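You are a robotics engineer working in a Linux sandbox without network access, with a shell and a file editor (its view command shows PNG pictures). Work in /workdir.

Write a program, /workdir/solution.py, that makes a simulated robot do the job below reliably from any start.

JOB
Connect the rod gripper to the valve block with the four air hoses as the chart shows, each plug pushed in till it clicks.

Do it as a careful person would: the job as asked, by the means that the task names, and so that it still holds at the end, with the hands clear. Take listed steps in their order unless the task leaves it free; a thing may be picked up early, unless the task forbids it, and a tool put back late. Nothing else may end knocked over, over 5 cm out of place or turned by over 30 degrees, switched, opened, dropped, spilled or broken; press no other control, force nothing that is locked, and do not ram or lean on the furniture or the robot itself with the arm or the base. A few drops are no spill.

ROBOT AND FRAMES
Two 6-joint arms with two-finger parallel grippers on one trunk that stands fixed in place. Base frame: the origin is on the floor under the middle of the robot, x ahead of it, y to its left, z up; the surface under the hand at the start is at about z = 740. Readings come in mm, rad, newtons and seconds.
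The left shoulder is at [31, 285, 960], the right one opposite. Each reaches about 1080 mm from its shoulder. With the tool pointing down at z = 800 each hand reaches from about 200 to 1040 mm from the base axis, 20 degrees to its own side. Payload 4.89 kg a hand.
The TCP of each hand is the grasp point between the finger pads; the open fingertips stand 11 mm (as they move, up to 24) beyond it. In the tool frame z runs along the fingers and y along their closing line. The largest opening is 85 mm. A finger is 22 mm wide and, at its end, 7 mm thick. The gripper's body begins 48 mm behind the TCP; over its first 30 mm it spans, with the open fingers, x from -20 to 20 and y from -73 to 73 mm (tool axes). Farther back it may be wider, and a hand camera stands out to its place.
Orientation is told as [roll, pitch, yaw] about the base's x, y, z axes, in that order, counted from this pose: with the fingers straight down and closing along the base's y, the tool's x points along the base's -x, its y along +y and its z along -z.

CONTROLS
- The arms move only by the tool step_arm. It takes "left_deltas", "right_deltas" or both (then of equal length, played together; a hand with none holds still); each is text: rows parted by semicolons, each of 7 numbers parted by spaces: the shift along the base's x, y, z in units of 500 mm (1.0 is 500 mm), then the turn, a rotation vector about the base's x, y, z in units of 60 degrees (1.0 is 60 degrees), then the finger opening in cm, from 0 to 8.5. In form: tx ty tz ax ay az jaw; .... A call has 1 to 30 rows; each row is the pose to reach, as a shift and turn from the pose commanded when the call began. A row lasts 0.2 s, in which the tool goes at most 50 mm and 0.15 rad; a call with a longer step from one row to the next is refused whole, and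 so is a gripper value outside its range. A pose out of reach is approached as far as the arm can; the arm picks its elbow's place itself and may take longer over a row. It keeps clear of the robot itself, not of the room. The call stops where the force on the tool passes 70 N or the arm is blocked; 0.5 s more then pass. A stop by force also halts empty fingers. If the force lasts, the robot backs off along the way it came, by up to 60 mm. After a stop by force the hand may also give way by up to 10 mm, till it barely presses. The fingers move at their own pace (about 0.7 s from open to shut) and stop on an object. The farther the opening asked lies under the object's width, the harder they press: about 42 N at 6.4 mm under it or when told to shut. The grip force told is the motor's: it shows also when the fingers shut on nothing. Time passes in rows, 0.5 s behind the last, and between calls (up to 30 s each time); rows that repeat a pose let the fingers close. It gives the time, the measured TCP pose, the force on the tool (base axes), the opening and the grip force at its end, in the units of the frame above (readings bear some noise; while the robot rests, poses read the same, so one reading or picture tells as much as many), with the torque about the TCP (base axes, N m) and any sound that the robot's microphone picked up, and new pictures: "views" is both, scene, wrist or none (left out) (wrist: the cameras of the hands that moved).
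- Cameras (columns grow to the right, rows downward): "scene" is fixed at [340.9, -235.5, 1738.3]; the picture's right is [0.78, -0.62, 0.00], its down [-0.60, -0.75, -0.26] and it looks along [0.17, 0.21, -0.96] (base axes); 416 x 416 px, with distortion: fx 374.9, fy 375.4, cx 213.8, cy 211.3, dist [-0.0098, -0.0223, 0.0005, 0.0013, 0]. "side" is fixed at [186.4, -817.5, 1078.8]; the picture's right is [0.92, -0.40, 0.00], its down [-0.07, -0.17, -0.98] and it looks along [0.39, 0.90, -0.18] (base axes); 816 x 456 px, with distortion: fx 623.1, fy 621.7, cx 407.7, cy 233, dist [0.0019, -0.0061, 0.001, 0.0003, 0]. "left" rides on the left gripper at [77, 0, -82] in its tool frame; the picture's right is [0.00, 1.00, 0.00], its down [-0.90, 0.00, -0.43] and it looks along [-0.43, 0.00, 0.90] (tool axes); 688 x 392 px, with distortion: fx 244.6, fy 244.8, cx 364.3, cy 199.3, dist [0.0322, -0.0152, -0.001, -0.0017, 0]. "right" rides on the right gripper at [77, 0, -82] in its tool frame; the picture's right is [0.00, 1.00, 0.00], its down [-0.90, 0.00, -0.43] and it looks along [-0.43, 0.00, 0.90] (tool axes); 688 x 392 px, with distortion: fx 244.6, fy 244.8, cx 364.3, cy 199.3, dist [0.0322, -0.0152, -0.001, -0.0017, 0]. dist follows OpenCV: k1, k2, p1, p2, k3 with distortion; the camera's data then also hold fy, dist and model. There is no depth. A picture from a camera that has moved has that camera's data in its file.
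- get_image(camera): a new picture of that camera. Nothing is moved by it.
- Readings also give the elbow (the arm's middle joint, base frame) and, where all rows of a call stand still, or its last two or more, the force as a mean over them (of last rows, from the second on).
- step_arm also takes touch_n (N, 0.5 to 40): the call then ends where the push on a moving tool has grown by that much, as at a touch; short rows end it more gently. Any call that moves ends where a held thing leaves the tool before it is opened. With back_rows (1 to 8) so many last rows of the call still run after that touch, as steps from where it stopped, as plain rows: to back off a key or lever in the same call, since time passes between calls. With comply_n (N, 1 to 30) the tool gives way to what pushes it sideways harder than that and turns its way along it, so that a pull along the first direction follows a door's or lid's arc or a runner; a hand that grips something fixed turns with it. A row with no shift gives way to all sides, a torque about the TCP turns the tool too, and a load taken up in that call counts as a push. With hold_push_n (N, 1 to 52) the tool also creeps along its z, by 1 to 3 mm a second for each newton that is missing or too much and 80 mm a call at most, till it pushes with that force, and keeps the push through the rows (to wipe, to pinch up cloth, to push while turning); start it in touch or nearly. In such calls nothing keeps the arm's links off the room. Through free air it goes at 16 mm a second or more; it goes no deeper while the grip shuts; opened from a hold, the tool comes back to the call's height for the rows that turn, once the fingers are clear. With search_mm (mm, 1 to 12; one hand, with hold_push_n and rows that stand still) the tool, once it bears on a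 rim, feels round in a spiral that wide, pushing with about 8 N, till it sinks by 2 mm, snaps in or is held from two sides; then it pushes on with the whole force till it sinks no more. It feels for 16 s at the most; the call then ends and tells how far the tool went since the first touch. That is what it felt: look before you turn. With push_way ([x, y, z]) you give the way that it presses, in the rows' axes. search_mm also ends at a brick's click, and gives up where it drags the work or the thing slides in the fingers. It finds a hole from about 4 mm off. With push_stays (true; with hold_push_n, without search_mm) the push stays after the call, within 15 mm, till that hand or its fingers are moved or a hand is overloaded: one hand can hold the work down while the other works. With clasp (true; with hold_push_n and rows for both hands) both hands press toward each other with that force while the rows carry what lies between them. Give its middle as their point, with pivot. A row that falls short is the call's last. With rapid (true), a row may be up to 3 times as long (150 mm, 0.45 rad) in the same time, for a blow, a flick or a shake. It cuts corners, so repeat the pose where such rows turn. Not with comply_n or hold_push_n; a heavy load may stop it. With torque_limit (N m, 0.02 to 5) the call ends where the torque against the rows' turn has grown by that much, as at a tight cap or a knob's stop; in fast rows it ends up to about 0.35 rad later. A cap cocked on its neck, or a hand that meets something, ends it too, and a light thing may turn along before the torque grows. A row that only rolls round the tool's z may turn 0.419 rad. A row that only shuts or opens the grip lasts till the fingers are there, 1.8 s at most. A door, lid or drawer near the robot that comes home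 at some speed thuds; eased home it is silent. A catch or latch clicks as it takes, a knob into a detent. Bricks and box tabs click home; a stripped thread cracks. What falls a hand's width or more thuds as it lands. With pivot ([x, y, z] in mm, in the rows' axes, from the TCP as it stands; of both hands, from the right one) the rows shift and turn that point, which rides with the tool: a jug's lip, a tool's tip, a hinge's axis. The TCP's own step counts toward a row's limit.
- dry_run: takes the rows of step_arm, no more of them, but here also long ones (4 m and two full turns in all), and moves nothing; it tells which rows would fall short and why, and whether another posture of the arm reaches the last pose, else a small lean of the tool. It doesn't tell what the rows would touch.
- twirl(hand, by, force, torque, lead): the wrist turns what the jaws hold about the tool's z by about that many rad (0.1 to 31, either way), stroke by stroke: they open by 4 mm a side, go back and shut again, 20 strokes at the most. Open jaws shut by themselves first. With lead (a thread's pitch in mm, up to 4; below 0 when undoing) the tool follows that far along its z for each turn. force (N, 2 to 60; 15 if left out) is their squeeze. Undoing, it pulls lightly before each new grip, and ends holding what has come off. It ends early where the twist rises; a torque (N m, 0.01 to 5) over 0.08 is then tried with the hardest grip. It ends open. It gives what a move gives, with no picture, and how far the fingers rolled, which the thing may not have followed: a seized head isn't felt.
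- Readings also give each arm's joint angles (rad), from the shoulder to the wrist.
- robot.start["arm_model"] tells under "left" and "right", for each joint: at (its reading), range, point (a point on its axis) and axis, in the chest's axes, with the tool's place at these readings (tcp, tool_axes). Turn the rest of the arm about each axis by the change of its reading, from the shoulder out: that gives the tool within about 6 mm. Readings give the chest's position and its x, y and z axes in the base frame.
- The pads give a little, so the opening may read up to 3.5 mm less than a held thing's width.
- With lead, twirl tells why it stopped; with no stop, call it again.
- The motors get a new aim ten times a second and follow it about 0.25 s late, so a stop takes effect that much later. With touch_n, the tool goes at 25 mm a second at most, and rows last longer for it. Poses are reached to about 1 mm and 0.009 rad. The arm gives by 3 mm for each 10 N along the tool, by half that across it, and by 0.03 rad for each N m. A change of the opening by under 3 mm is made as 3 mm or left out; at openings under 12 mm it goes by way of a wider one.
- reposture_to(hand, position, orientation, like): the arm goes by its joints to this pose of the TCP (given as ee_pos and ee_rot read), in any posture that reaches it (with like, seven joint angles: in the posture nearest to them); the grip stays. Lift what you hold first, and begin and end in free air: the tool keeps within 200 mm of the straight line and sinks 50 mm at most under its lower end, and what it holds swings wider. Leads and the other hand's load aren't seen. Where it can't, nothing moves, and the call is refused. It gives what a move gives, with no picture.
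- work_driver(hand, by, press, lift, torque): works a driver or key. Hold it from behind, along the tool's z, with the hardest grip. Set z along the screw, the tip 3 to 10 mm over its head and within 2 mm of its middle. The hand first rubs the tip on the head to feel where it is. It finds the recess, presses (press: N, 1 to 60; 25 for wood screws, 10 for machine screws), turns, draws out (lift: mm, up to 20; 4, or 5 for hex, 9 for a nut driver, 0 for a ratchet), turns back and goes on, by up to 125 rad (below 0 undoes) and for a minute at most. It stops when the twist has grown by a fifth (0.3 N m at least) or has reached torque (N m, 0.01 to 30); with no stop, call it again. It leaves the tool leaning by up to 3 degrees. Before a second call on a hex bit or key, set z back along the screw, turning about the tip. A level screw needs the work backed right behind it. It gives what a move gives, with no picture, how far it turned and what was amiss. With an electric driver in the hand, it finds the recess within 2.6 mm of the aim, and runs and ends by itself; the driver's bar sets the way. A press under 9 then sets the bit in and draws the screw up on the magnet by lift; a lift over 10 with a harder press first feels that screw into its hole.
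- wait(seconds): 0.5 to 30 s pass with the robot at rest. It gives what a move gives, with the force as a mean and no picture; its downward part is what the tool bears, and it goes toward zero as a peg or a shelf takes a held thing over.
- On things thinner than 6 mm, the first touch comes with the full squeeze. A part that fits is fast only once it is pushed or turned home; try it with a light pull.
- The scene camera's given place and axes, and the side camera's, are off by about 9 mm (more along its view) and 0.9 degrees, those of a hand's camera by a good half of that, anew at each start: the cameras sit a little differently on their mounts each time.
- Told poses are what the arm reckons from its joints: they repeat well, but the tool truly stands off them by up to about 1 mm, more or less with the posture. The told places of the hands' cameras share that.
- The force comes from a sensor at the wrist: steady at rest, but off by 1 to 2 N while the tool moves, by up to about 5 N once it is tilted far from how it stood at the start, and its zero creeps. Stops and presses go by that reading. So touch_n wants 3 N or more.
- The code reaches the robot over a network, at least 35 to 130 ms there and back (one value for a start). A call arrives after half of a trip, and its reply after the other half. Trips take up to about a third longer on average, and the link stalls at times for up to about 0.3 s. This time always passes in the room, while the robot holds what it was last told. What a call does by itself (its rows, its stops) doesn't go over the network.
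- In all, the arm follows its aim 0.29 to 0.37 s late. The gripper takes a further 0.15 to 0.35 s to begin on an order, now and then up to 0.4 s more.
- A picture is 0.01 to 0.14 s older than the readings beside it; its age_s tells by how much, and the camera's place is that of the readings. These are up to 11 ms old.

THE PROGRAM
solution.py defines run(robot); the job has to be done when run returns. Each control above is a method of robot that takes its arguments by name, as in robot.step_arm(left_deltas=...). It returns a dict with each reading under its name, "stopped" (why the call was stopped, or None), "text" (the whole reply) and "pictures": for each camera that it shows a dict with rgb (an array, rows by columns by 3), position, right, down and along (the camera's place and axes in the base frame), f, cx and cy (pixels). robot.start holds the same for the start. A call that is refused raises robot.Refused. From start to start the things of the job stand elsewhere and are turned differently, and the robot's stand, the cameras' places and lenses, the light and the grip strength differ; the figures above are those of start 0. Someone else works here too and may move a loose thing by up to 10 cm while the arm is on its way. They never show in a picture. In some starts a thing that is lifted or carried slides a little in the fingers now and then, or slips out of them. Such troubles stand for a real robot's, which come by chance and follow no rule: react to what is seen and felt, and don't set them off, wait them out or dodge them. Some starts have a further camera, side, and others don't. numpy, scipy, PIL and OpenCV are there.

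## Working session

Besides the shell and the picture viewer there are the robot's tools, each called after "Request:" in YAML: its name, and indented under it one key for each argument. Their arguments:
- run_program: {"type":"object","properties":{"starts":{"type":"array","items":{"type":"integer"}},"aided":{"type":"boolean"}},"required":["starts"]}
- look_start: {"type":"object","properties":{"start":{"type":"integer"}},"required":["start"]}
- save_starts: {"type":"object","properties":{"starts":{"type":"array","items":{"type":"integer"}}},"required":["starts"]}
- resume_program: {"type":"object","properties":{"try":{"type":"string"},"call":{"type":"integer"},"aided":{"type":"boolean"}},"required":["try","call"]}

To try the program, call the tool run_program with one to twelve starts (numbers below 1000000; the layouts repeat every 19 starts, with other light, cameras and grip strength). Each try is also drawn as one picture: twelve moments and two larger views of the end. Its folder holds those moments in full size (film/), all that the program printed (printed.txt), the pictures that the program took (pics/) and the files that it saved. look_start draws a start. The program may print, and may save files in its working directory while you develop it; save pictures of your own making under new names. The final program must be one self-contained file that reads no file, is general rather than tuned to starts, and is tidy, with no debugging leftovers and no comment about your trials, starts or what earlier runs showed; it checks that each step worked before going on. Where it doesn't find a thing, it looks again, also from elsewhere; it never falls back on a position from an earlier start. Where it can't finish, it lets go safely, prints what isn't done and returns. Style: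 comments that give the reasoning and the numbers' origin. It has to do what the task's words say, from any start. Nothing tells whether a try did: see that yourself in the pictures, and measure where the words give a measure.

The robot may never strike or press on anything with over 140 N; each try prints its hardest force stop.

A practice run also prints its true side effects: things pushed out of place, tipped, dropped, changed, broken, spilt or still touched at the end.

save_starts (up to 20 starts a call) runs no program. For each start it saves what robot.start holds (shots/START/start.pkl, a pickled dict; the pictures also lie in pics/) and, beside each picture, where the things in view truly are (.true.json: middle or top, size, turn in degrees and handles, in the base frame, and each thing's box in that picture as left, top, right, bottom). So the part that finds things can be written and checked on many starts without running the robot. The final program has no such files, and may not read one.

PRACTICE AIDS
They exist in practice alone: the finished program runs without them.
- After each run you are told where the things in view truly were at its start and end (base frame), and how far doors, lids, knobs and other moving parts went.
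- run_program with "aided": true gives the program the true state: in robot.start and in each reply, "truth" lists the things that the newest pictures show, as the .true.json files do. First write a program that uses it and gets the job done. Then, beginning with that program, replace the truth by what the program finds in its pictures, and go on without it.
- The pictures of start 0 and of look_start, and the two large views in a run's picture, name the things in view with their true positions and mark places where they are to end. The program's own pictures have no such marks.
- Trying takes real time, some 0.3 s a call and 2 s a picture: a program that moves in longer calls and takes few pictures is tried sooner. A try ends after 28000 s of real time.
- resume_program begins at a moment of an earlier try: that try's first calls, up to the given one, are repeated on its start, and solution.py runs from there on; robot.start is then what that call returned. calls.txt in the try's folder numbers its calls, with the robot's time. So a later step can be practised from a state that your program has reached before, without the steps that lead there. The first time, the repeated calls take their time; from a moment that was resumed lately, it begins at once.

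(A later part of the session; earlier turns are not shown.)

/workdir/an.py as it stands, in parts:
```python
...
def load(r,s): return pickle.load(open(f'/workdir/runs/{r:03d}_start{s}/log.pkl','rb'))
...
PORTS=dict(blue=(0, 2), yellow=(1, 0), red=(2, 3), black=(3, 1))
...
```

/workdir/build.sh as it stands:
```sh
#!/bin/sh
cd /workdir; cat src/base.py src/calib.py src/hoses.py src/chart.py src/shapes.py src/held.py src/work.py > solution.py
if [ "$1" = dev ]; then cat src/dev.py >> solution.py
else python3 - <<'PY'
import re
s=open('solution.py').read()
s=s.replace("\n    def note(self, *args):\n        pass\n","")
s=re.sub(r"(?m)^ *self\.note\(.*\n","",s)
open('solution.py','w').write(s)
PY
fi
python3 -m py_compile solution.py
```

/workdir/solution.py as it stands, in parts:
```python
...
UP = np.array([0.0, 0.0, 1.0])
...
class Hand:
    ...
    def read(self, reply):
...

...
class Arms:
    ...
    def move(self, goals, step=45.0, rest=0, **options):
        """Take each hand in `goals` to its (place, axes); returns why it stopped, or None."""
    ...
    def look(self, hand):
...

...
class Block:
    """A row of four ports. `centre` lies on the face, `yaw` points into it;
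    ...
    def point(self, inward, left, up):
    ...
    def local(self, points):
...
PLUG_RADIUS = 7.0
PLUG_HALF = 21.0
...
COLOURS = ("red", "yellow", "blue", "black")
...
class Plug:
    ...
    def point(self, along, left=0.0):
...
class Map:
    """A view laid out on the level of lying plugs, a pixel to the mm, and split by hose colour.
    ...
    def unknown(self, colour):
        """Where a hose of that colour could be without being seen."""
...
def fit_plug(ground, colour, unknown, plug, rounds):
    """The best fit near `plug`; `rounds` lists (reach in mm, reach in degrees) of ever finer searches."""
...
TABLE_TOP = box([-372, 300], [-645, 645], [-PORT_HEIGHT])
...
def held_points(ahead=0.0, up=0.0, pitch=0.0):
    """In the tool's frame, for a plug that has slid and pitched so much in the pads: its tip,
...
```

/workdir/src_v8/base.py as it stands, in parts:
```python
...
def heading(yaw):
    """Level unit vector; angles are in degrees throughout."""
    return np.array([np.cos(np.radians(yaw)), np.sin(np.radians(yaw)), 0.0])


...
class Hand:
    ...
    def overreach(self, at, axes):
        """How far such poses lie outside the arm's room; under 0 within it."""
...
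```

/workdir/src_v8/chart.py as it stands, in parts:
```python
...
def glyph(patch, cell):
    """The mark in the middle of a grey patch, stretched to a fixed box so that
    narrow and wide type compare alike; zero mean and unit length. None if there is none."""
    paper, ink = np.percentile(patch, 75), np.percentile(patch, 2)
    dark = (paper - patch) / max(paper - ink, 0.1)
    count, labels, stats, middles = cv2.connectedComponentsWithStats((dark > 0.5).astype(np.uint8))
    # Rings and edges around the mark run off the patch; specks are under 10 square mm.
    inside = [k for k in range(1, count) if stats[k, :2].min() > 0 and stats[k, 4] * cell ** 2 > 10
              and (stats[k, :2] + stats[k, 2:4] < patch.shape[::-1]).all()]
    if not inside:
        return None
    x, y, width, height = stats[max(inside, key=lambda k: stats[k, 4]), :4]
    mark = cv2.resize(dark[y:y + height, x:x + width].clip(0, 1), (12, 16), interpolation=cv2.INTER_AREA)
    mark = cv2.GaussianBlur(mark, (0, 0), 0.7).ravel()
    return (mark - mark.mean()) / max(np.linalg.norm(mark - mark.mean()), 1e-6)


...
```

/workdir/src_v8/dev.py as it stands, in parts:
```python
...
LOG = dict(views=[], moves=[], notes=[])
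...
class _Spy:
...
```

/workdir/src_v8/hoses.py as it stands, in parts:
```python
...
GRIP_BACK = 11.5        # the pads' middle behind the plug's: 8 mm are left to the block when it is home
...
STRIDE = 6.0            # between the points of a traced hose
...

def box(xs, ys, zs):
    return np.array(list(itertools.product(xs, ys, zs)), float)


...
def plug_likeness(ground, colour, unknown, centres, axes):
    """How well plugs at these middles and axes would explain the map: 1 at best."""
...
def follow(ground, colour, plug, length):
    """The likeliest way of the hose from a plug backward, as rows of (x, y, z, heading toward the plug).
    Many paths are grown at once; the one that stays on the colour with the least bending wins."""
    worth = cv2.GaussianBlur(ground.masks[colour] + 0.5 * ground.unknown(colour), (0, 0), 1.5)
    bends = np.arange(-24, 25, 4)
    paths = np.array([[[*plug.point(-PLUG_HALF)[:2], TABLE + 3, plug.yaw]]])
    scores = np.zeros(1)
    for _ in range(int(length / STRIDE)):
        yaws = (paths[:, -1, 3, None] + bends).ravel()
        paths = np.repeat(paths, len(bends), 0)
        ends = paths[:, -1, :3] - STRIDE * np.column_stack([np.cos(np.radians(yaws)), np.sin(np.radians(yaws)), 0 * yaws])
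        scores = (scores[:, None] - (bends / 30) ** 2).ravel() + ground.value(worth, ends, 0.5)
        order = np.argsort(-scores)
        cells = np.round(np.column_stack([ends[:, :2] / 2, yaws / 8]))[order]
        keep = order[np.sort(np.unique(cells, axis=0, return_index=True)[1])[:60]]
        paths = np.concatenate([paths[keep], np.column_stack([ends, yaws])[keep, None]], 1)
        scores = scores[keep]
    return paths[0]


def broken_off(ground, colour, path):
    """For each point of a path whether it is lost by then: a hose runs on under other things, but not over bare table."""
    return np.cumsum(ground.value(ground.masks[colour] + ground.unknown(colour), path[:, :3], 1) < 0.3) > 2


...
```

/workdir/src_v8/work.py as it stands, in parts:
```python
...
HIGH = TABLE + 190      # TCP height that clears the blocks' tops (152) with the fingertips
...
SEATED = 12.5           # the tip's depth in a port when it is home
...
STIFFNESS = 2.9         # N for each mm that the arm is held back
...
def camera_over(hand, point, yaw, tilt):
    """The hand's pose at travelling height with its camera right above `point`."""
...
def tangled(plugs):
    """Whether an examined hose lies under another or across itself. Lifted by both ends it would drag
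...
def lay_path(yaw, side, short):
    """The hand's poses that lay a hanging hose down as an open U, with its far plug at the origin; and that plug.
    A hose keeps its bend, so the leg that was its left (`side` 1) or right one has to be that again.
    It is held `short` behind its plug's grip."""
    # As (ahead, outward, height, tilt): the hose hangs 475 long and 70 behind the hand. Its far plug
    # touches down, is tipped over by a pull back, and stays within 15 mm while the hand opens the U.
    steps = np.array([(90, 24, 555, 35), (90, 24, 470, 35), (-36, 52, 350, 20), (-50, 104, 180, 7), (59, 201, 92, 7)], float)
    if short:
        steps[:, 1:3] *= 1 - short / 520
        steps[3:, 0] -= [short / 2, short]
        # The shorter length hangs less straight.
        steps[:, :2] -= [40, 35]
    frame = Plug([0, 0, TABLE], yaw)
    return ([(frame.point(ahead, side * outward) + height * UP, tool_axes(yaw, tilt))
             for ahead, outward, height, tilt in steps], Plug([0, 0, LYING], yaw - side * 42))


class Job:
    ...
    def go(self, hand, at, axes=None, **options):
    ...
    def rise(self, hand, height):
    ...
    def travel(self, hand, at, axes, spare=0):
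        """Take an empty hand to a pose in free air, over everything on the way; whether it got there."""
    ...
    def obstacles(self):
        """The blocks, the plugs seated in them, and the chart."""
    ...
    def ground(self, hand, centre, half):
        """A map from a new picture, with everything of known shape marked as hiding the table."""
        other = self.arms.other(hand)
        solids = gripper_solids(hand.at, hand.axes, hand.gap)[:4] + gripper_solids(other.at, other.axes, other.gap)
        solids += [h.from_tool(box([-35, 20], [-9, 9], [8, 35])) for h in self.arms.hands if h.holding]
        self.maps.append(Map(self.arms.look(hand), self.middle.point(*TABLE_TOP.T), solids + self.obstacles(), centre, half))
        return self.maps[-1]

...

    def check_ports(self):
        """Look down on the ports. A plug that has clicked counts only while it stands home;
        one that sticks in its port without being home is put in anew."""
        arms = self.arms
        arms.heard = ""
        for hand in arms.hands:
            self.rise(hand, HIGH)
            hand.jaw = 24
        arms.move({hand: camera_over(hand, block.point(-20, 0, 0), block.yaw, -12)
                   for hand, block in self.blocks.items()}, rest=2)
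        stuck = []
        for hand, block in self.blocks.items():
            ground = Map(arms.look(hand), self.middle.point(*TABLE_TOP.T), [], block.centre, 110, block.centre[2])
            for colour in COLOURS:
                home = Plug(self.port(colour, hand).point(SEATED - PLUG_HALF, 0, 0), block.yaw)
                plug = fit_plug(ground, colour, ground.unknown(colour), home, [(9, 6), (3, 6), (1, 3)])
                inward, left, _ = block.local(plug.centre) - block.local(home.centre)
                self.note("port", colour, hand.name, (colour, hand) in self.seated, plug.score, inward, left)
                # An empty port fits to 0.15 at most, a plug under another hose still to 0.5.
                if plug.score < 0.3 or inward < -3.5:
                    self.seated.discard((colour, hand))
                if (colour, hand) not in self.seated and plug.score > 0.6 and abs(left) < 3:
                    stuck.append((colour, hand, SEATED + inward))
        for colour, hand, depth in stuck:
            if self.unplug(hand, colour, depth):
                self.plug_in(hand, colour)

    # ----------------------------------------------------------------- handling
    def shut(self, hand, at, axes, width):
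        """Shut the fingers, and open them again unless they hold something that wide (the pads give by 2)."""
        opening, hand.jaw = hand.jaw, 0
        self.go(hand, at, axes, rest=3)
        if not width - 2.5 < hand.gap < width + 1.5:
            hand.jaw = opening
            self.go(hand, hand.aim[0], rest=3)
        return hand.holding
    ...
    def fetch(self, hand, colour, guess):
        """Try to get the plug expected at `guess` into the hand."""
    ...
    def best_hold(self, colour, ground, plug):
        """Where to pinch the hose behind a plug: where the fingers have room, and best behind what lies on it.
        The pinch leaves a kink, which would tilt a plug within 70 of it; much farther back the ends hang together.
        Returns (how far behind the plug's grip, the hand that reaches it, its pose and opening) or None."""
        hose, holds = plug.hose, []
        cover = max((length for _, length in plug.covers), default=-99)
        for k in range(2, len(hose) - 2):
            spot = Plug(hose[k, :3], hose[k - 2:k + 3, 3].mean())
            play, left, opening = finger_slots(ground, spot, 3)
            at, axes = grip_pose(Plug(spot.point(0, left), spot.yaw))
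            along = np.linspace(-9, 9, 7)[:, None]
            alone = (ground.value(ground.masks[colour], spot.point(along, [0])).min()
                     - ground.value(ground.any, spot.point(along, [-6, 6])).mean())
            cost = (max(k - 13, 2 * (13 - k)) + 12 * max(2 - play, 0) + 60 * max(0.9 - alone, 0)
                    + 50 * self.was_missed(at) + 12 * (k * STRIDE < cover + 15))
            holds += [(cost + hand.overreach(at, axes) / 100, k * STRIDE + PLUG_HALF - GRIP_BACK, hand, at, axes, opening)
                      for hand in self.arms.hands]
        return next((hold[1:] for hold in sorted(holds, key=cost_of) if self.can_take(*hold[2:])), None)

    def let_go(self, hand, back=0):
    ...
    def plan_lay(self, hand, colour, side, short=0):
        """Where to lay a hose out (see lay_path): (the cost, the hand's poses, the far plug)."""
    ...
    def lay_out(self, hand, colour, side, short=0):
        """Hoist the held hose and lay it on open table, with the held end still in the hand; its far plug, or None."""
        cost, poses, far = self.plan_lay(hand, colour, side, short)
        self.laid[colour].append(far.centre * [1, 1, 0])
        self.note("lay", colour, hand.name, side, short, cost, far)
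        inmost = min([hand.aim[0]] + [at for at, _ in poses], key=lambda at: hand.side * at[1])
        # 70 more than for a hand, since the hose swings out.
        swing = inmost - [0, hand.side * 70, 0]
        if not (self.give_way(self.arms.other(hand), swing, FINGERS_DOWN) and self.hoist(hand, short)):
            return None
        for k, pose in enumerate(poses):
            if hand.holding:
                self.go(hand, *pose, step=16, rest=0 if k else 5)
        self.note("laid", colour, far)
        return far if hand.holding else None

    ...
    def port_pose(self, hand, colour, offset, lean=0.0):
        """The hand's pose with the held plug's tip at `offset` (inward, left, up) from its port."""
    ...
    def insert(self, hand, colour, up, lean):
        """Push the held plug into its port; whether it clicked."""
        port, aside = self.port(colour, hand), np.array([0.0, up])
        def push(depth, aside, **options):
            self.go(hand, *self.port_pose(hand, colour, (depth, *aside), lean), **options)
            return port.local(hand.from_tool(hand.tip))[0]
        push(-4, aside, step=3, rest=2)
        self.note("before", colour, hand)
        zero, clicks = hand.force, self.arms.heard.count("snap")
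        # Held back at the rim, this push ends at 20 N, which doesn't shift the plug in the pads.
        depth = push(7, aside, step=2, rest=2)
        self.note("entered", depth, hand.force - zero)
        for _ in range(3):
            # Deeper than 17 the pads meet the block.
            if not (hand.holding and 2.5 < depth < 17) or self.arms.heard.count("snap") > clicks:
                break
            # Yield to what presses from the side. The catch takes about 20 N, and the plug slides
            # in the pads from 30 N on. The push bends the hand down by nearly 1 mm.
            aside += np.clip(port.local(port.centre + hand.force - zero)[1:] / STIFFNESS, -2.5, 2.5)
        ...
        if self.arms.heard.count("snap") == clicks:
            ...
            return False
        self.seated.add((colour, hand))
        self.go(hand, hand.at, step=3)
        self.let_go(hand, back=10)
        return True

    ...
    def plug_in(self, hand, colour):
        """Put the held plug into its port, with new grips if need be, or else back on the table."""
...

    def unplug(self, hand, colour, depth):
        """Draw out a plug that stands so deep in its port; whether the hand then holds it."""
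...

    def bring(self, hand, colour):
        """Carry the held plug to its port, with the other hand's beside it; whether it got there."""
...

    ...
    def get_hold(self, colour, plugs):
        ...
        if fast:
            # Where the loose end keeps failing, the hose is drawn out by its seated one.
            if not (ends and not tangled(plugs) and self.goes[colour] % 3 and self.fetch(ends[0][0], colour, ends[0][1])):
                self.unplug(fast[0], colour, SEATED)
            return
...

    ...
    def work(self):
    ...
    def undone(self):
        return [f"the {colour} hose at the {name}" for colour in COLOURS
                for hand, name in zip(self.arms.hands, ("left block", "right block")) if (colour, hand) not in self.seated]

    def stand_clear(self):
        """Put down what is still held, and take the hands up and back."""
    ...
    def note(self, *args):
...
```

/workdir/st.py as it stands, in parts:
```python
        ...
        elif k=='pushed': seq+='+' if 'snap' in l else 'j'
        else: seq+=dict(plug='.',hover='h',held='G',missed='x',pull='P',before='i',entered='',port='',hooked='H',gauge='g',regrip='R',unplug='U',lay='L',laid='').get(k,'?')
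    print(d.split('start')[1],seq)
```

View /workdir/v/a.png

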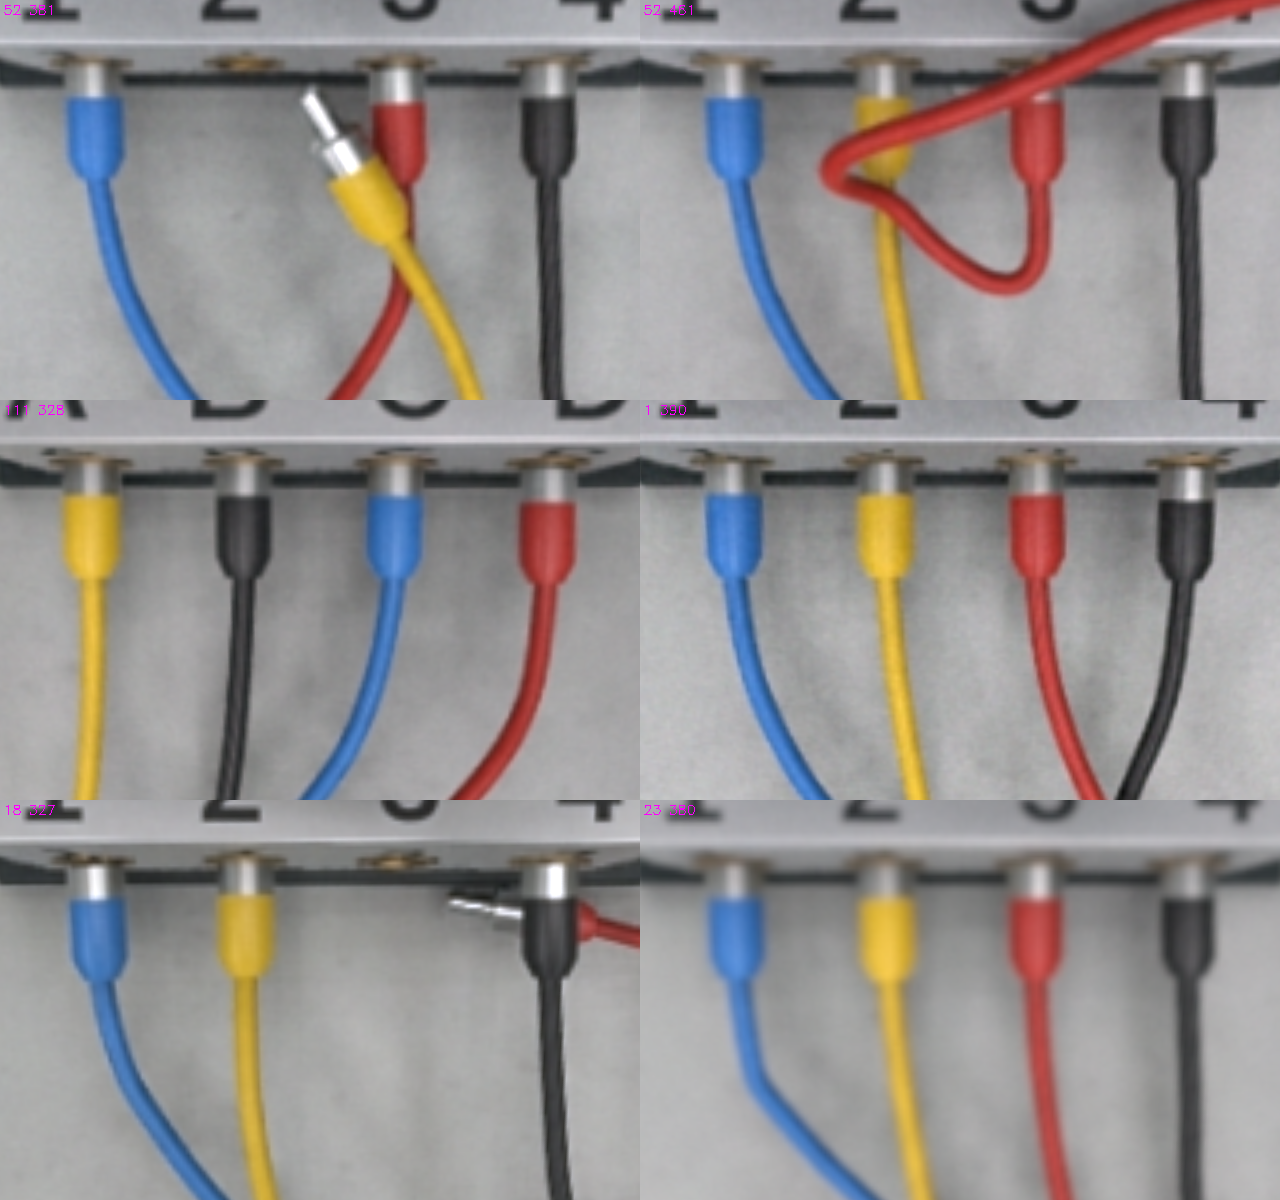

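```bash
cd /workdir && python3 - <<'E'
s=open('src/work.py').read()
a=s.index("    def check_ports(self):"); b=s.index("    # ----------------------------------------------------------------- handling")
s=s[:a]+'''    def plugs_in_ports(self, hand):
        """From above that hand's block, by colour: (how well a plug fits at its port, how deep it stands there)."""
        block, seen = self.blocks[hand], {}
        ground = Map(self.arms.look(hand), self.middle.point(*TABLE_TOP.T), [], block.centre, 110, block.centre[2])
        for colour in COLOURS:
            port = self.port(colour, hand)
            home = Plug(port.point(SEATED - PLUG_HALF, 0, 0), port.yaw)
            plug = fit_plug(ground, colour, ground.unknown(colour), home, [(9, 6), (3, 6), (1, 3)])
            depth, left, _ = port.local(plug.point(PLUG_HALF))
            self.note("port", colour, hand.name, (colour, hand) in self.seated, plug.score, depth - SEATED, left)
            # An empty port fits to 0.15 at most, a plug under another hose still to 0.5.
            if plug.score > 0.3:
                seen[colour] = depth
        return seen

'''+s[b:]
E
sed -n 275,300p src/work.py >/dev/null; python3 - <<'E'
s=open('/workdir/src/work.py').read()
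a=s.index("    def check_ports(self):"); b=s.index("    # ----------------------------------------------------------------- handling")
s=s[:a]+'''    def port_faults(self):
        """Look down on the ports; a plug that has clicked counts only while it stands in its catch.
        Returns the plugs that stand in their ports but not home, as (hand, colour, depth)."""
        arms = self.arms
        arms.heard = ""
        for hand in arms.hands:
            self.rise(hand, HIGH)
            hand.jaw = 24
        arms.move({hand: camera_over(hand, block.point(-20, 0, 0), block.yaw, -12)
                   for hand, block in self.blocks.items()}, rest=2)
        faults = []
        for hand, block in self.blocks.items():
            ground = Map(arms.look(hand), self.middle.point(*TABLE_TOP.T), [], block.centre, 110, block.centre[2])
            caught = {}
            for colour in COLOURS:
                home = Plug(self.port(colour, hand).point(SEATED - PLUG_HALF, 0, 0), block.yaw)
                plug = fit_plug(ground, colour, ground.unknown(colour), home, [(9, 6), (3, 6), (1, 3)])
                inward, left, _ = block.local(plug.centre) - block.local(home.centre)
                self.note("port", colour, hand.name, (colour, hand) in self.seated, plug.score, inward, left)
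                # An empty port fits to 0.15 at most, a plug under another hose still to 0.5. The catch is 4 long.
                if plug.score < 0.3 or inward < -3.5:
                    self.seated.discard((colour, hand))
                if (colour, hand) in self.seated:
                    caught[colour] = inward
                elif plug.score > 0.6 and abs(left) < 3:
                    faults.append((hand, colour, SEATED + inward))
            # A tug on a hose draws its plug back in the catch without a sound. Plugs that are home line up within 0.7.
            line = np.median([0, *caught.values()])
            faults += [(hand, colour, SEATED + inward - line) for colour, inward in caught.items() if inward < line - 0.8]
        return faults

'''+s[b:]
a=s.index("    def unplug(self, hand, colour, depth):"); b=s.index("    def bring(self, hand, colour):")
s=s[:a]+'''    def grip_in_port(self, hand, colour, depth):
        """Grip a plug that stands so deep in its port; whether the hand then holds it."""
        hand.tip, hand.jaw = held_points()[0], 24
        at, axes = self.port_pose(hand, colour, (depth, 0, 0))
        return (self.travel(hand, at + 25 * UP, axes) and not self.go(hand, at, step=3, touch_n=8)
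                and self.shut(hand, at, axes, 2 * PLUG_RADIUS))

    def unplug(self, hand, colour, depth):
        """Draw a plug out of its port; whether the hand then holds it."""
        self.note("unplug", colour, hand.name)
        if self.grip_in_port(hand, colour, depth):
            self.seated.discard((colour, hand))
            self.go(hand, *self.port_pose(hand, colour, (-15, 0, 0)), step=3)
        return hand.holding

    def press_home(self, hand, colour, depth):
        """Push a plug back to its stop, with twice the 12 N by which its catch holds it."""
        self.note("press", colour, hand.name, depth)
        if self.grip_in_port(hand, colour, depth):
            self.go(hand, *self.port_pose(hand, colour, (SEATED + 24 / STIFFNESS, 0, 0.8)), step=2, rest=2)
            self.leave_in_port(hand)

    def leave_in_port(self, hand):
        # The push is taken off first, or the hand would spring forward on opening.
        self.go(hand, hand.at, step=3)
        self.let_go(hand, back=10)

    def check_ports(self):
        """See that the plugs in the ports stand home, and put right those that don't."""
        for _ in range(3):
            faults = self.port_faults()
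            if not faults:
                return
            for hand, colour, depth in faults:
                if (colour, hand) in self.seated:
                    self.press_home(hand, colour, depth)
                elif self.unplug(hand, colour, depth):
                    self.plug_in(hand, colour)

'''+s[b:]
s=s.replace('''        self.seated.add((colour, hand))
        self.go(hand, hand.at, step=3)
        self.let_go(hand, back=10)
''','''        self.seated.add((colour, hand))
        self.leave_in_port(hand)
''')
open('/workdir/src/work.py','w').write(s)
E
cd /workdir; sed -i "s/unplug='U'/unplug='U',press='p'/" st.py
python3 - <<'E'
exec(open('/workdir/an.py').read())
L=load(24,111)
cam={l['cam']:[x.tolist() for x in l['camera']] for l in L['views'][-2:]}
S=pickle.load(open(glob.glob('/workdir/shots/*/start.pkl')[0],'rb'))
pt={h:np.array(S['arm_model'][h]['point'][0]).tolist() for h in('left','right')}
open('/workdir/src/exp8.py','w').write(f'''

def run(robot):
    class R:
        start = dict(robot.start, pictures={{h: robot.get_image(camera=h)["pictures"][h] for h in ("left", "right")}},
                     arm_model={{h: dict(point=[p]) for h, p in {pt}.items()}})
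        def __getattr__(s, k): return getattr(robot, k)
    spy = _Spy(R()); job = Job(spy); arms = job.arms
    for h, b in zip(arms.hands, {[(b[0].tolist(),b[1]) for b in L['views'][-1]['blocks']]}):
        h.camera = tuple(np.array(x) for x in {cam}[h.name]); job.blocks[h] = Block(*b)
    l, r = job.blocks.values(); job.middle = Block((l.centre + r.centre) / 2, (l.yaw + r.yaw) / 2)
    job.ports = {{c: dict(zip(arms.hands, p)) for c, p in {PORTS}.items()}}
    job.seated = {{(c, h) for c in COLOURS for h in arms.hands}}
    def xs():
        print([(t["name"][:3], t["centre"][0]) for t in robot.get_image(camera="scene")["truth"] if "plug" in t["name"]])
    try:
        for hand, colour, pull in ((arms.left, "blue", 4.6), (arms.left, "black", 6), (arms.right, "yellow", 7.5)):
            if job.grip_in_port(hand, colour, SEATED):
                job.go(hand, *job.port_pose(hand, colour, (SEATED - pull, 0, 0)), step=1, rest=3)
                job.leave_in_port(hand)
        job.rise(arms.right, HIGH); xs()
        job.check_ports()
        job.stand_clear(); xs()
        print(job.undone())
    finally:
        pickle.dump(LOG, open("log.pkl", "wb")); open("notes.txt", "w").write("\\n".join(LOG["notes"]) + "\\n")
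''')
E
./build.sh dev && cat src/exp8.py >> solution.py && python3 -m py_compile solution.py
```

```text
(no output)
```

Request:
resume_program:
  try: "024_start111"
  call: 329
  aided: true

```text
start 111: the program ran to its end; ended at 717 s after 81 calls; force stops 0; side effects: none; picture: runs/026_start111/film.png
truly, at the start (base frame, mm): blue air hose middle [357.0, -19.0, 743.0]; blue hose plug middle [492.0, -18.0, 747.0], turned -99.0 degrees; blue hose plug middle [486.0, -59.0, 747.0], turned -99.0 degrees; yellow air hose middle [441.0, 214.0, 746.0]; yellow hose plug middle [566.0, 259.0, 747.0], turned -79.0 degrees; yellow hose plug middle [574.0, 241.0, 747.0], turned -71.0 degrees; red air hose middle [359.0, 131.0, 745.0]; red hose plug middle [487.0, 123.0, 747.0], turned -107.0 degrees; red hose plug middle [492.0, 91.0, 747.0], turned -96.0 degrees; black air hose middle [382.0, -219.0, 743.0]; black hose plug middle [517.0, -223.0, 747.0], turned -101.0 degrees; black hose plug middle [510.0, -265.0, 747.0], turned -101.0 degrees; hose chart middle [807.0, -10.0, 928.0], turned -93.0 degrees
truly, at the end (base frame, mm): blue air hose middle [446.0, 20.0, 763.0]; blue hose plug middle [557.0, 169.0, 786.0], turned -90.0 degrees; blue hose plug middle [557.0, -131.0, 786.0], turned -91.0 degrees; yellow air hose middle [429.0, 41.0, 767.0]; yellow hose plug middle [557.0, 131.0, 785.0], turned -89.0 degrees; yellow hose plug middle [557.0, -55.0, 786.0], turned -91.0 degrees; red air hose middle [438.0, -36.0, 773.0]; red hose plug middle [556.0, 92.0, 786.0], turned -88.0 degrees; red hose plug middle [557.0, -169.0, 786.0], turned -90.0 degrees; black air hose middle [427.0, -18.0, 763.0]; black hose plug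 middle [557.0, 55.0, 786.0], turned -90.0 degrees; black hose plug middle [557.0, -93.0, 786.0], turned -90.0 degrees
[('blu', 556.0), ('blu', 557.0), ('yel', 557.0), ('yel', 553.0), ('red', 556.0), ('red', 555.0), ('bla', 555.0), ('bla', 557.0)]
[('blu', 557.0), ('blu', 557.0), ('yel', 557.0), ('yel', 557.0), ('red', 556.0), ('red', 557.0), ('bla', 557.0), ('bla', 557.0)]
[]
```

```bash
cd /workdir && cat runs/026_start111/notes.txt
```

```text
30 t644 port red left True 0.98 0.30 -0.47
30 t644 port yellow left True 0.97 0.29 -0.04
30 t644 port blue left True 0.98 -0.72 0.25
30 t644 port black left True 0.97 -0.94 -0.42
31 t644 port red right True 0.97 -1.45 -0.26
31 t644 port yellow right True 0.98 -3.43 0.18
31 t644 port blue right True 0.98 0.38 -0.22
31 t644 port black right True 0.97 0.31 0.21
31 t644 press black left 11.56
40 t660 press red right 11.05
50 t677 press yellow right 9.07
63 t697 port red left True 0.98 -0.28 -0.10
63 t697 port yellow left True 0.98 -0.17 0.22
63 t697 port blue left True 0.98 -1.51 0.45
63 t697 port black left True 0.97 0.22 0.27
64 t697 port red right True 0.97 -0.22 -0.24
64 t697 port yellow right True 0.97 0.13 0.09
64 t697 port blue right True 0.98 0.14 -0.26
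64 t697 port black right True 0.97 0.23 0.31
64 t697 press blue left 11.16
75 t714 port red left True 0.98 0.03 -0.21
75 t714 port yellow left True 0.98 0.12 0.09
75 t714 port blue left True 0.98 0.26 0.36
75 t714 port black left True 0.97 0.30 0.39
76 t714 port red right True 0.97 -0.24 -0.22
76 t714 port yellow right True 0.97 0.13 0.05
76 t714 port blue right True 0.98 0.17 -0.27
76 t714 port black right True 0.98 0.26 0.24
```

```bash
cd /workdir && cp -r src src_v9 && ./build.sh && wc -l solution.py && awk 'length>120{print FILENAME":"FNR": "length}' solution.py; python3 - <<'E'
import ast,re,collections
s=open('/workdir/solution.py').read(); t=ast.parse(s)
names=collections.Counter(re.findall(r'[A-Za-z_]\w*',re.sub(r'#.*','',s)))
for n in ast.walk(t):
    if isinstance(n,(ast.FunctionDef,ast.ClassDef)) and names[n.name]<2: print('unused def',n.name)
    if isinstance(n,ast.FunctionDef):
        st={x.id for x in ast.walk(n) if isinstance(x,ast.Name) and isinstance(x.ctx,ast.Store)}|{a.arg for a in n.args.args}
        ld={x.id for x in ast.walk(n) if isinstance(x,ast.Name) and isinstance(x.ctx,ast.Load)}
        u=st-ld-{'_','self'}
        if u: print(n.name,'unused',u)
for n in t.body:
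    if isinstance(n,ast.Assign):
        for g in n.targets:
            if names[g.id]<2: print('unused const',g.id)
print([w for w in ('note','truth','open(','pickle','debug','start ','run 0','trial') if w in s])
E
grep -n -i "trial\|dry run\|measured" solution.py | cut -c1-160; head -20 solution.py
```

```text
1510 solution.py
solution.py:506: 121
solution.py:557: 122
solution.py:568: 122
solution.py:814: 125
solution.py:968: 125
solution.py:1071: 122
solution.py:1159: 122
solution.py:1421: 122
solution.py:1489: 123
glyph unused {'labels', 'middles'}
lay_out unused {'cost'}
['trial']
12:PORT_HEIGHT = 45.0      # port axes over the table, measured in the hand cameras
124:        # The other limits are from dry runs: the arm's own shoulder, the trunk, and the other arm.
367:# A plug, along its axis from its middle (measured in the hand cameras): taper from
504:        trials = box(shifts, shifts, np.linspace(-turn, turn, max(7, int(turn / 5) + 1)))
505:        centres, yaws = plug.centre + trials * [1, 1, 0], np.radians(plug.yaw + trials[:, 2])
508:        share = np.exp((scores - scores.max()) / 0.004) * (abs(trials[:, 2] - trials[scores.argmax(), 2]) < 25)
509:        shift = share @ trials / share.sum()
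526:        trials = box([-3, 0, 3], [-3, 0, 3], np.arange(0, 360, 10))
527:        axes = np.array([heading(yaw) for yaw in trials[:, 2]])
528:        centres = sleeve + trials * [1, 1, 0] + 9 * axes
530:        plug = fit_plug(ground, colour, unknown, Plug(centres[best], trials[best, 2]), [(3, 12), (1.2, 4)])
703:# As (inward, left, up) from midway between the blocks' ports, and measured in the hand cameras:
import functools
import itertools

import cv2
import numpy as np
from scipy import ndimage, optimize
from scipy.spatial import distance
from scipy.spatial.transform import Rotation

# ---------------------------------------------------------------- sizes (mm)
TABLE = 740.0           # from the job sheet; every pick feels for the real height
PORT_HEIGHT = 45.0      # port axes over the table, measured in the hand cameras
PORT_PITCH = 38.0       # between neighbouring ports of a block
REACH = 795.0           # upper arm and forearm are 817 together; a straight elbow has no force
UP = np.array([0.0, 0.0, 1.0])
FINGERS_DOWN = np.diag([-1.0, 1.0, -1.0])


class Trouble(Exception):
    """A step failed in a way that ends the work."""
```

```bash
cd /workdir && python3 - <<'E'
import re
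def sub(f,a,b,n=1):
    s=open(f).read(); assert s.count(a)>=1,(f,a); s=s.replace(a,b); open(f,'w').write(s)
s=open('src/base.py').read()
if not s.startswith('"""'):
    s='''"""Connect the rod gripper to the valve block with the four air hoses, as the chart shows.

The hand cameras are calibrated on the two blocks' ports, and the chart's marks are matched with
the ports' labels. Then, hose by hose, each hand grips one plug by its sleeve and pushes it into
its port till it clicks. A hose that lies under others is first hoisted by one end and laid out
in the open. At the end the ports are looked at once more, and the hands go clear.

Lengths are in mm, angles in degrees and forces in N.
"""
'''+s
    open('src/base.py','w').write(s)
sub('src/base.py','"""Level unit vector; angles are in degrees throughout."""','"""The level unit vector toward `yaw`."""')
sub('src/base.py',"        # The other limits are from dry runs: the arm's own shoulder, the trunk, and the other arm.","        # The other limits are where the arm keeps clear of its own shoulder, the trunk, and the other arm.")
s=open('src/hoses.py').read().replace('trials','guesses'); open('src/hoses.py','w').write(s)
sub('src/hoses.py','''        centres, yaws = plug.centre + guesses * [1, 1, 0], np.radians(plug.yaw + guesses[:, 2])
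        scores = plug_likeness(ground, colour, unknown, centres, np.column_stack([np.cos(yaws), np.sin(yaws), 0 * yaws]))
''','''        scores = plug_likeness(ground, colour, unknown, plug.centre + guesses * [1, 1, 0],
                               headings(plug.yaw + guesses[:, 2]))
''')
sub('src/hoses.py','axes = np.array([heading(yaw) for yaw in guesses[:, 2]])','axes = headings(guesses[:, 2])')
sub('src/hoses.py','STRIDE * np.column_stack([np.cos(np.radians(yaws)), np.sin(np.radians(yaws)), 0 * yaws])','STRIDE * headings(yaws)')
sub('src/hoses.py','''def box(xs, ys, zs):''','''def headings(yaws):
    return np.column_stack([np.cos(np.radians(yaws)), np.sin(np.radians(yaws)), 0 * yaws])


def box(xs, ys, zs):''')
sub('src/hoses.py','''    """For each point of a path whether it is lost by then: a hose runs on under other things, but not over bare table."""''','''    """For each point of a path whether it is lost by then: a hose runs on under things, but not over bare table."""''')
sub('src/chart.py','count, labels, stats, middles = cv2','count, _, stats, _ = cv2')
sub('src/work.py','''    steps = np.array([(90, 24, 555, 35), (90, 24, 470, 35), (-36, 52, 350, 20), (-50, 104, 180, 7), (59, 201, 92, 7)], float)''','''    steps = np.array([(90, 24, 555, 35), (90, 24, 470, 35), (-36, 52, 350, 20),
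                      (-50, 104, 180, 7), (59, 201, 92, 7)], float)''')
sub('src/work.py','''        self.maps.append(Map(self.arms.look(hand), self.middle.point(*TABLE_TOP.T), solids + self.obstacles(), centre, half))''','''        solids += self.obstacles()
        self.maps.append(Map(self.arms.look(hand), self.middle.point(*TABLE_TOP.T), solids, centre, half))''')
sub('src/work.py','''            # A tug on a hose draws its plug back in the catch without a sound. Plugs that are home line up within 0.7.
            line = np.median([0, *caught.values()])
            faults += [(hand, colour, SEATED + inward - line) for colour, inward in caught.items() if inward < line - 0.8]''','''            # A tug on a hose draws its plug back in the catch without a sound. Plugs that are home line up within 0.7.
            line = np.median([0, *caught.values()])
            faults += [(hand, colour, SEATED + inward - line)
                       for colour, inward in caught.items() if inward < line - 0.8]''')
sub('src/work.py','''            holds += [(cost + hand.overreach(at, axes) / 100, k * STRIDE + PLUG_HALF - GRIP_BACK, hand, at, axes, opening)
                      for hand in self.arms.hands]''','''            short = k * STRIDE + PLUG_HALF - GRIP_BACK
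            holds += [(cost + hand.overreach(at, axes) / 100, short, hand, at, axes, opening)
                      for hand in self.arms.hands]''')
sub('src/work.py','''            if not (ends and not tangled(plugs) and self.goes[colour] % 3 and self.fetch(ends[0][0], colour, ends[0][1])):
''','''            promising = ends and not tangled(plugs) and self.goes[colour] % 3
            if not (promising and self.fetch(ends[0][0], colour, ends[0][1])):
''')
sub('src/work.py','''        return [f"the {colour} hose at the {name}" for colour in COLOURS
                for hand, name in zip(self.arms.hands, ("left block", "right block")) if (colour, hand) not in self.seated]''','''        return [f"the {colour} hose at the {hand.name} block" for colour in COLOURS
                for hand in self.arms.hands if (colour, hand) not in self.seated]''')
sub('src/work.py','''        cost, poses, far = self.plan_lay(hand, colour, side, short)''','''        _, poses, far = self.plan_lay(hand, colour, side, short)''')
sub('src/work.py','''side, short, cost, far)''','''side, short, 0.0, far)''')
E
./build.sh && awk 'length>120{print FILENAME":"FNR": "length}' solution.py; sed -n '/def hoist(/,/def lay_out/p' solution.py; diff <(cat src_v9/hoses.py) src/hoses.py | head -70
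```

```text
    def hoist(self, hand, short):
        """Lift a hose by one end till it hangs free; whether it does. Thus it slips out from under the others."""
        if not self.draw_back(hand):
            return False
        (x, y, _), axes = hand.aim
        top = TABLE + 570 - short
        # The plug turns upward as it rises, which spares the hose a kink and throws off a second plug that rides
        # on it. The arm can take the top pose from 545 to 620 ahead, up to 220 over the middle.
        lifts = [([x, y, CARRY + up], axes @ Rotation.from_euler("y", -up / 10, degrees=True).as_matrix())
                 for up in np.arange(0, top - 190 - CARRY, 20)]
        lift = [pose for pose in lifts if hand.overreach(*pose) < 0][-1:]
        above = ([np.clip(x, 545, 620), hand.side * max(hand.side * y, -220), top],
                 tool_axes(self.middle.yaw, 35 if short else 70))
        return all(hand.holding and self.carry({hand: pose}) for pose in lift + [above])

    def lay_out(self, hand, colour, side, short=0):
28a29,32
> def headings(yaws):
>     return np.column_stack([np.cos(np.radians(yaws)), np.sin(np.radians(yaws)), 0 * yaws])
> 
> 
141,143c145,147
<         trials = box(shifts, shifts, np.linspace(-turn, turn, max(7, int(turn / 5) + 1)))
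<         centres, yaws = plug.centre + trials * [1, 1, 0], np.radians(plug.yaw + trials[:, 2])
<         scores = plug_likeness(ground, colour, unknown, centres, np.column_stack([np.cos(yaws), np.sin(yaws), 0 * yaws]))
---
>         guesses = box(shifts, shifts, np.linspace(-turn, turn, max(7, int(turn / 5) + 1)))
>         scores = plug_likeness(ground, colour, unknown, plug.centre + guesses * [1, 1, 0],
>                                headings(plug.yaw + guesses[:, 2]))
145,146c149,150
<         share = np.exp((scores - scores.max()) / 0.004) * (abs(trials[:, 2] - trials[scores.argmax(), 2]) < 25)
<         shift = share @ trials / share.sum()
---
>         share = np.exp((scores - scores.max()) / 0.004) * (abs(guesses[:, 2] - guesses[scores.argmax(), 2]) < 25)
>         shift = share @ guesses / share.sum()
163,165c167,169
<         trials = box([-3, 0, 3], [-3, 0, 3], np.arange(0, 360, 10))
<         axes = np.array([heading(yaw) for yaw in trials[:, 2]])
<         centres = sleeve + trials * [1, 1, 0] + 9 * axes
---
>         guesses = box([-3, 0, 3], [-3, 0, 3], np.arange(0, 360, 10))
>         axes = headings(guesses[:, 2])
>         centres = sleeve + guesses * [1, 1, 0] + 9 * axes
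167c171
<         plug = fit_plug(ground, colour, unknown, Plug(centres[best], trials[best, 2]), [(3, 12), (1.2, 4)])
---
>         plug = fit_plug(ground, colour, unknown, Plug(centres[best], guesses[best, 2]), [(3, 12), (1.2, 4)])
194c198
<         ends = paths[:, -1, :3] - STRIDE * np.column_stack([np.cos(np.radians(yaws)), np.sin(np.radians(yaws)), 0 * yaws])
---
>         ends = paths[:, -1, :3] - STRIDE * headings(yaws)
205c209
<     """For each point of a path whether it is lost by then: a hose runs on under other things, but not over bare table."""
---
>     """For each point of a path whether it is lost by then: a hose runs on under things, but not over bare table."""
```

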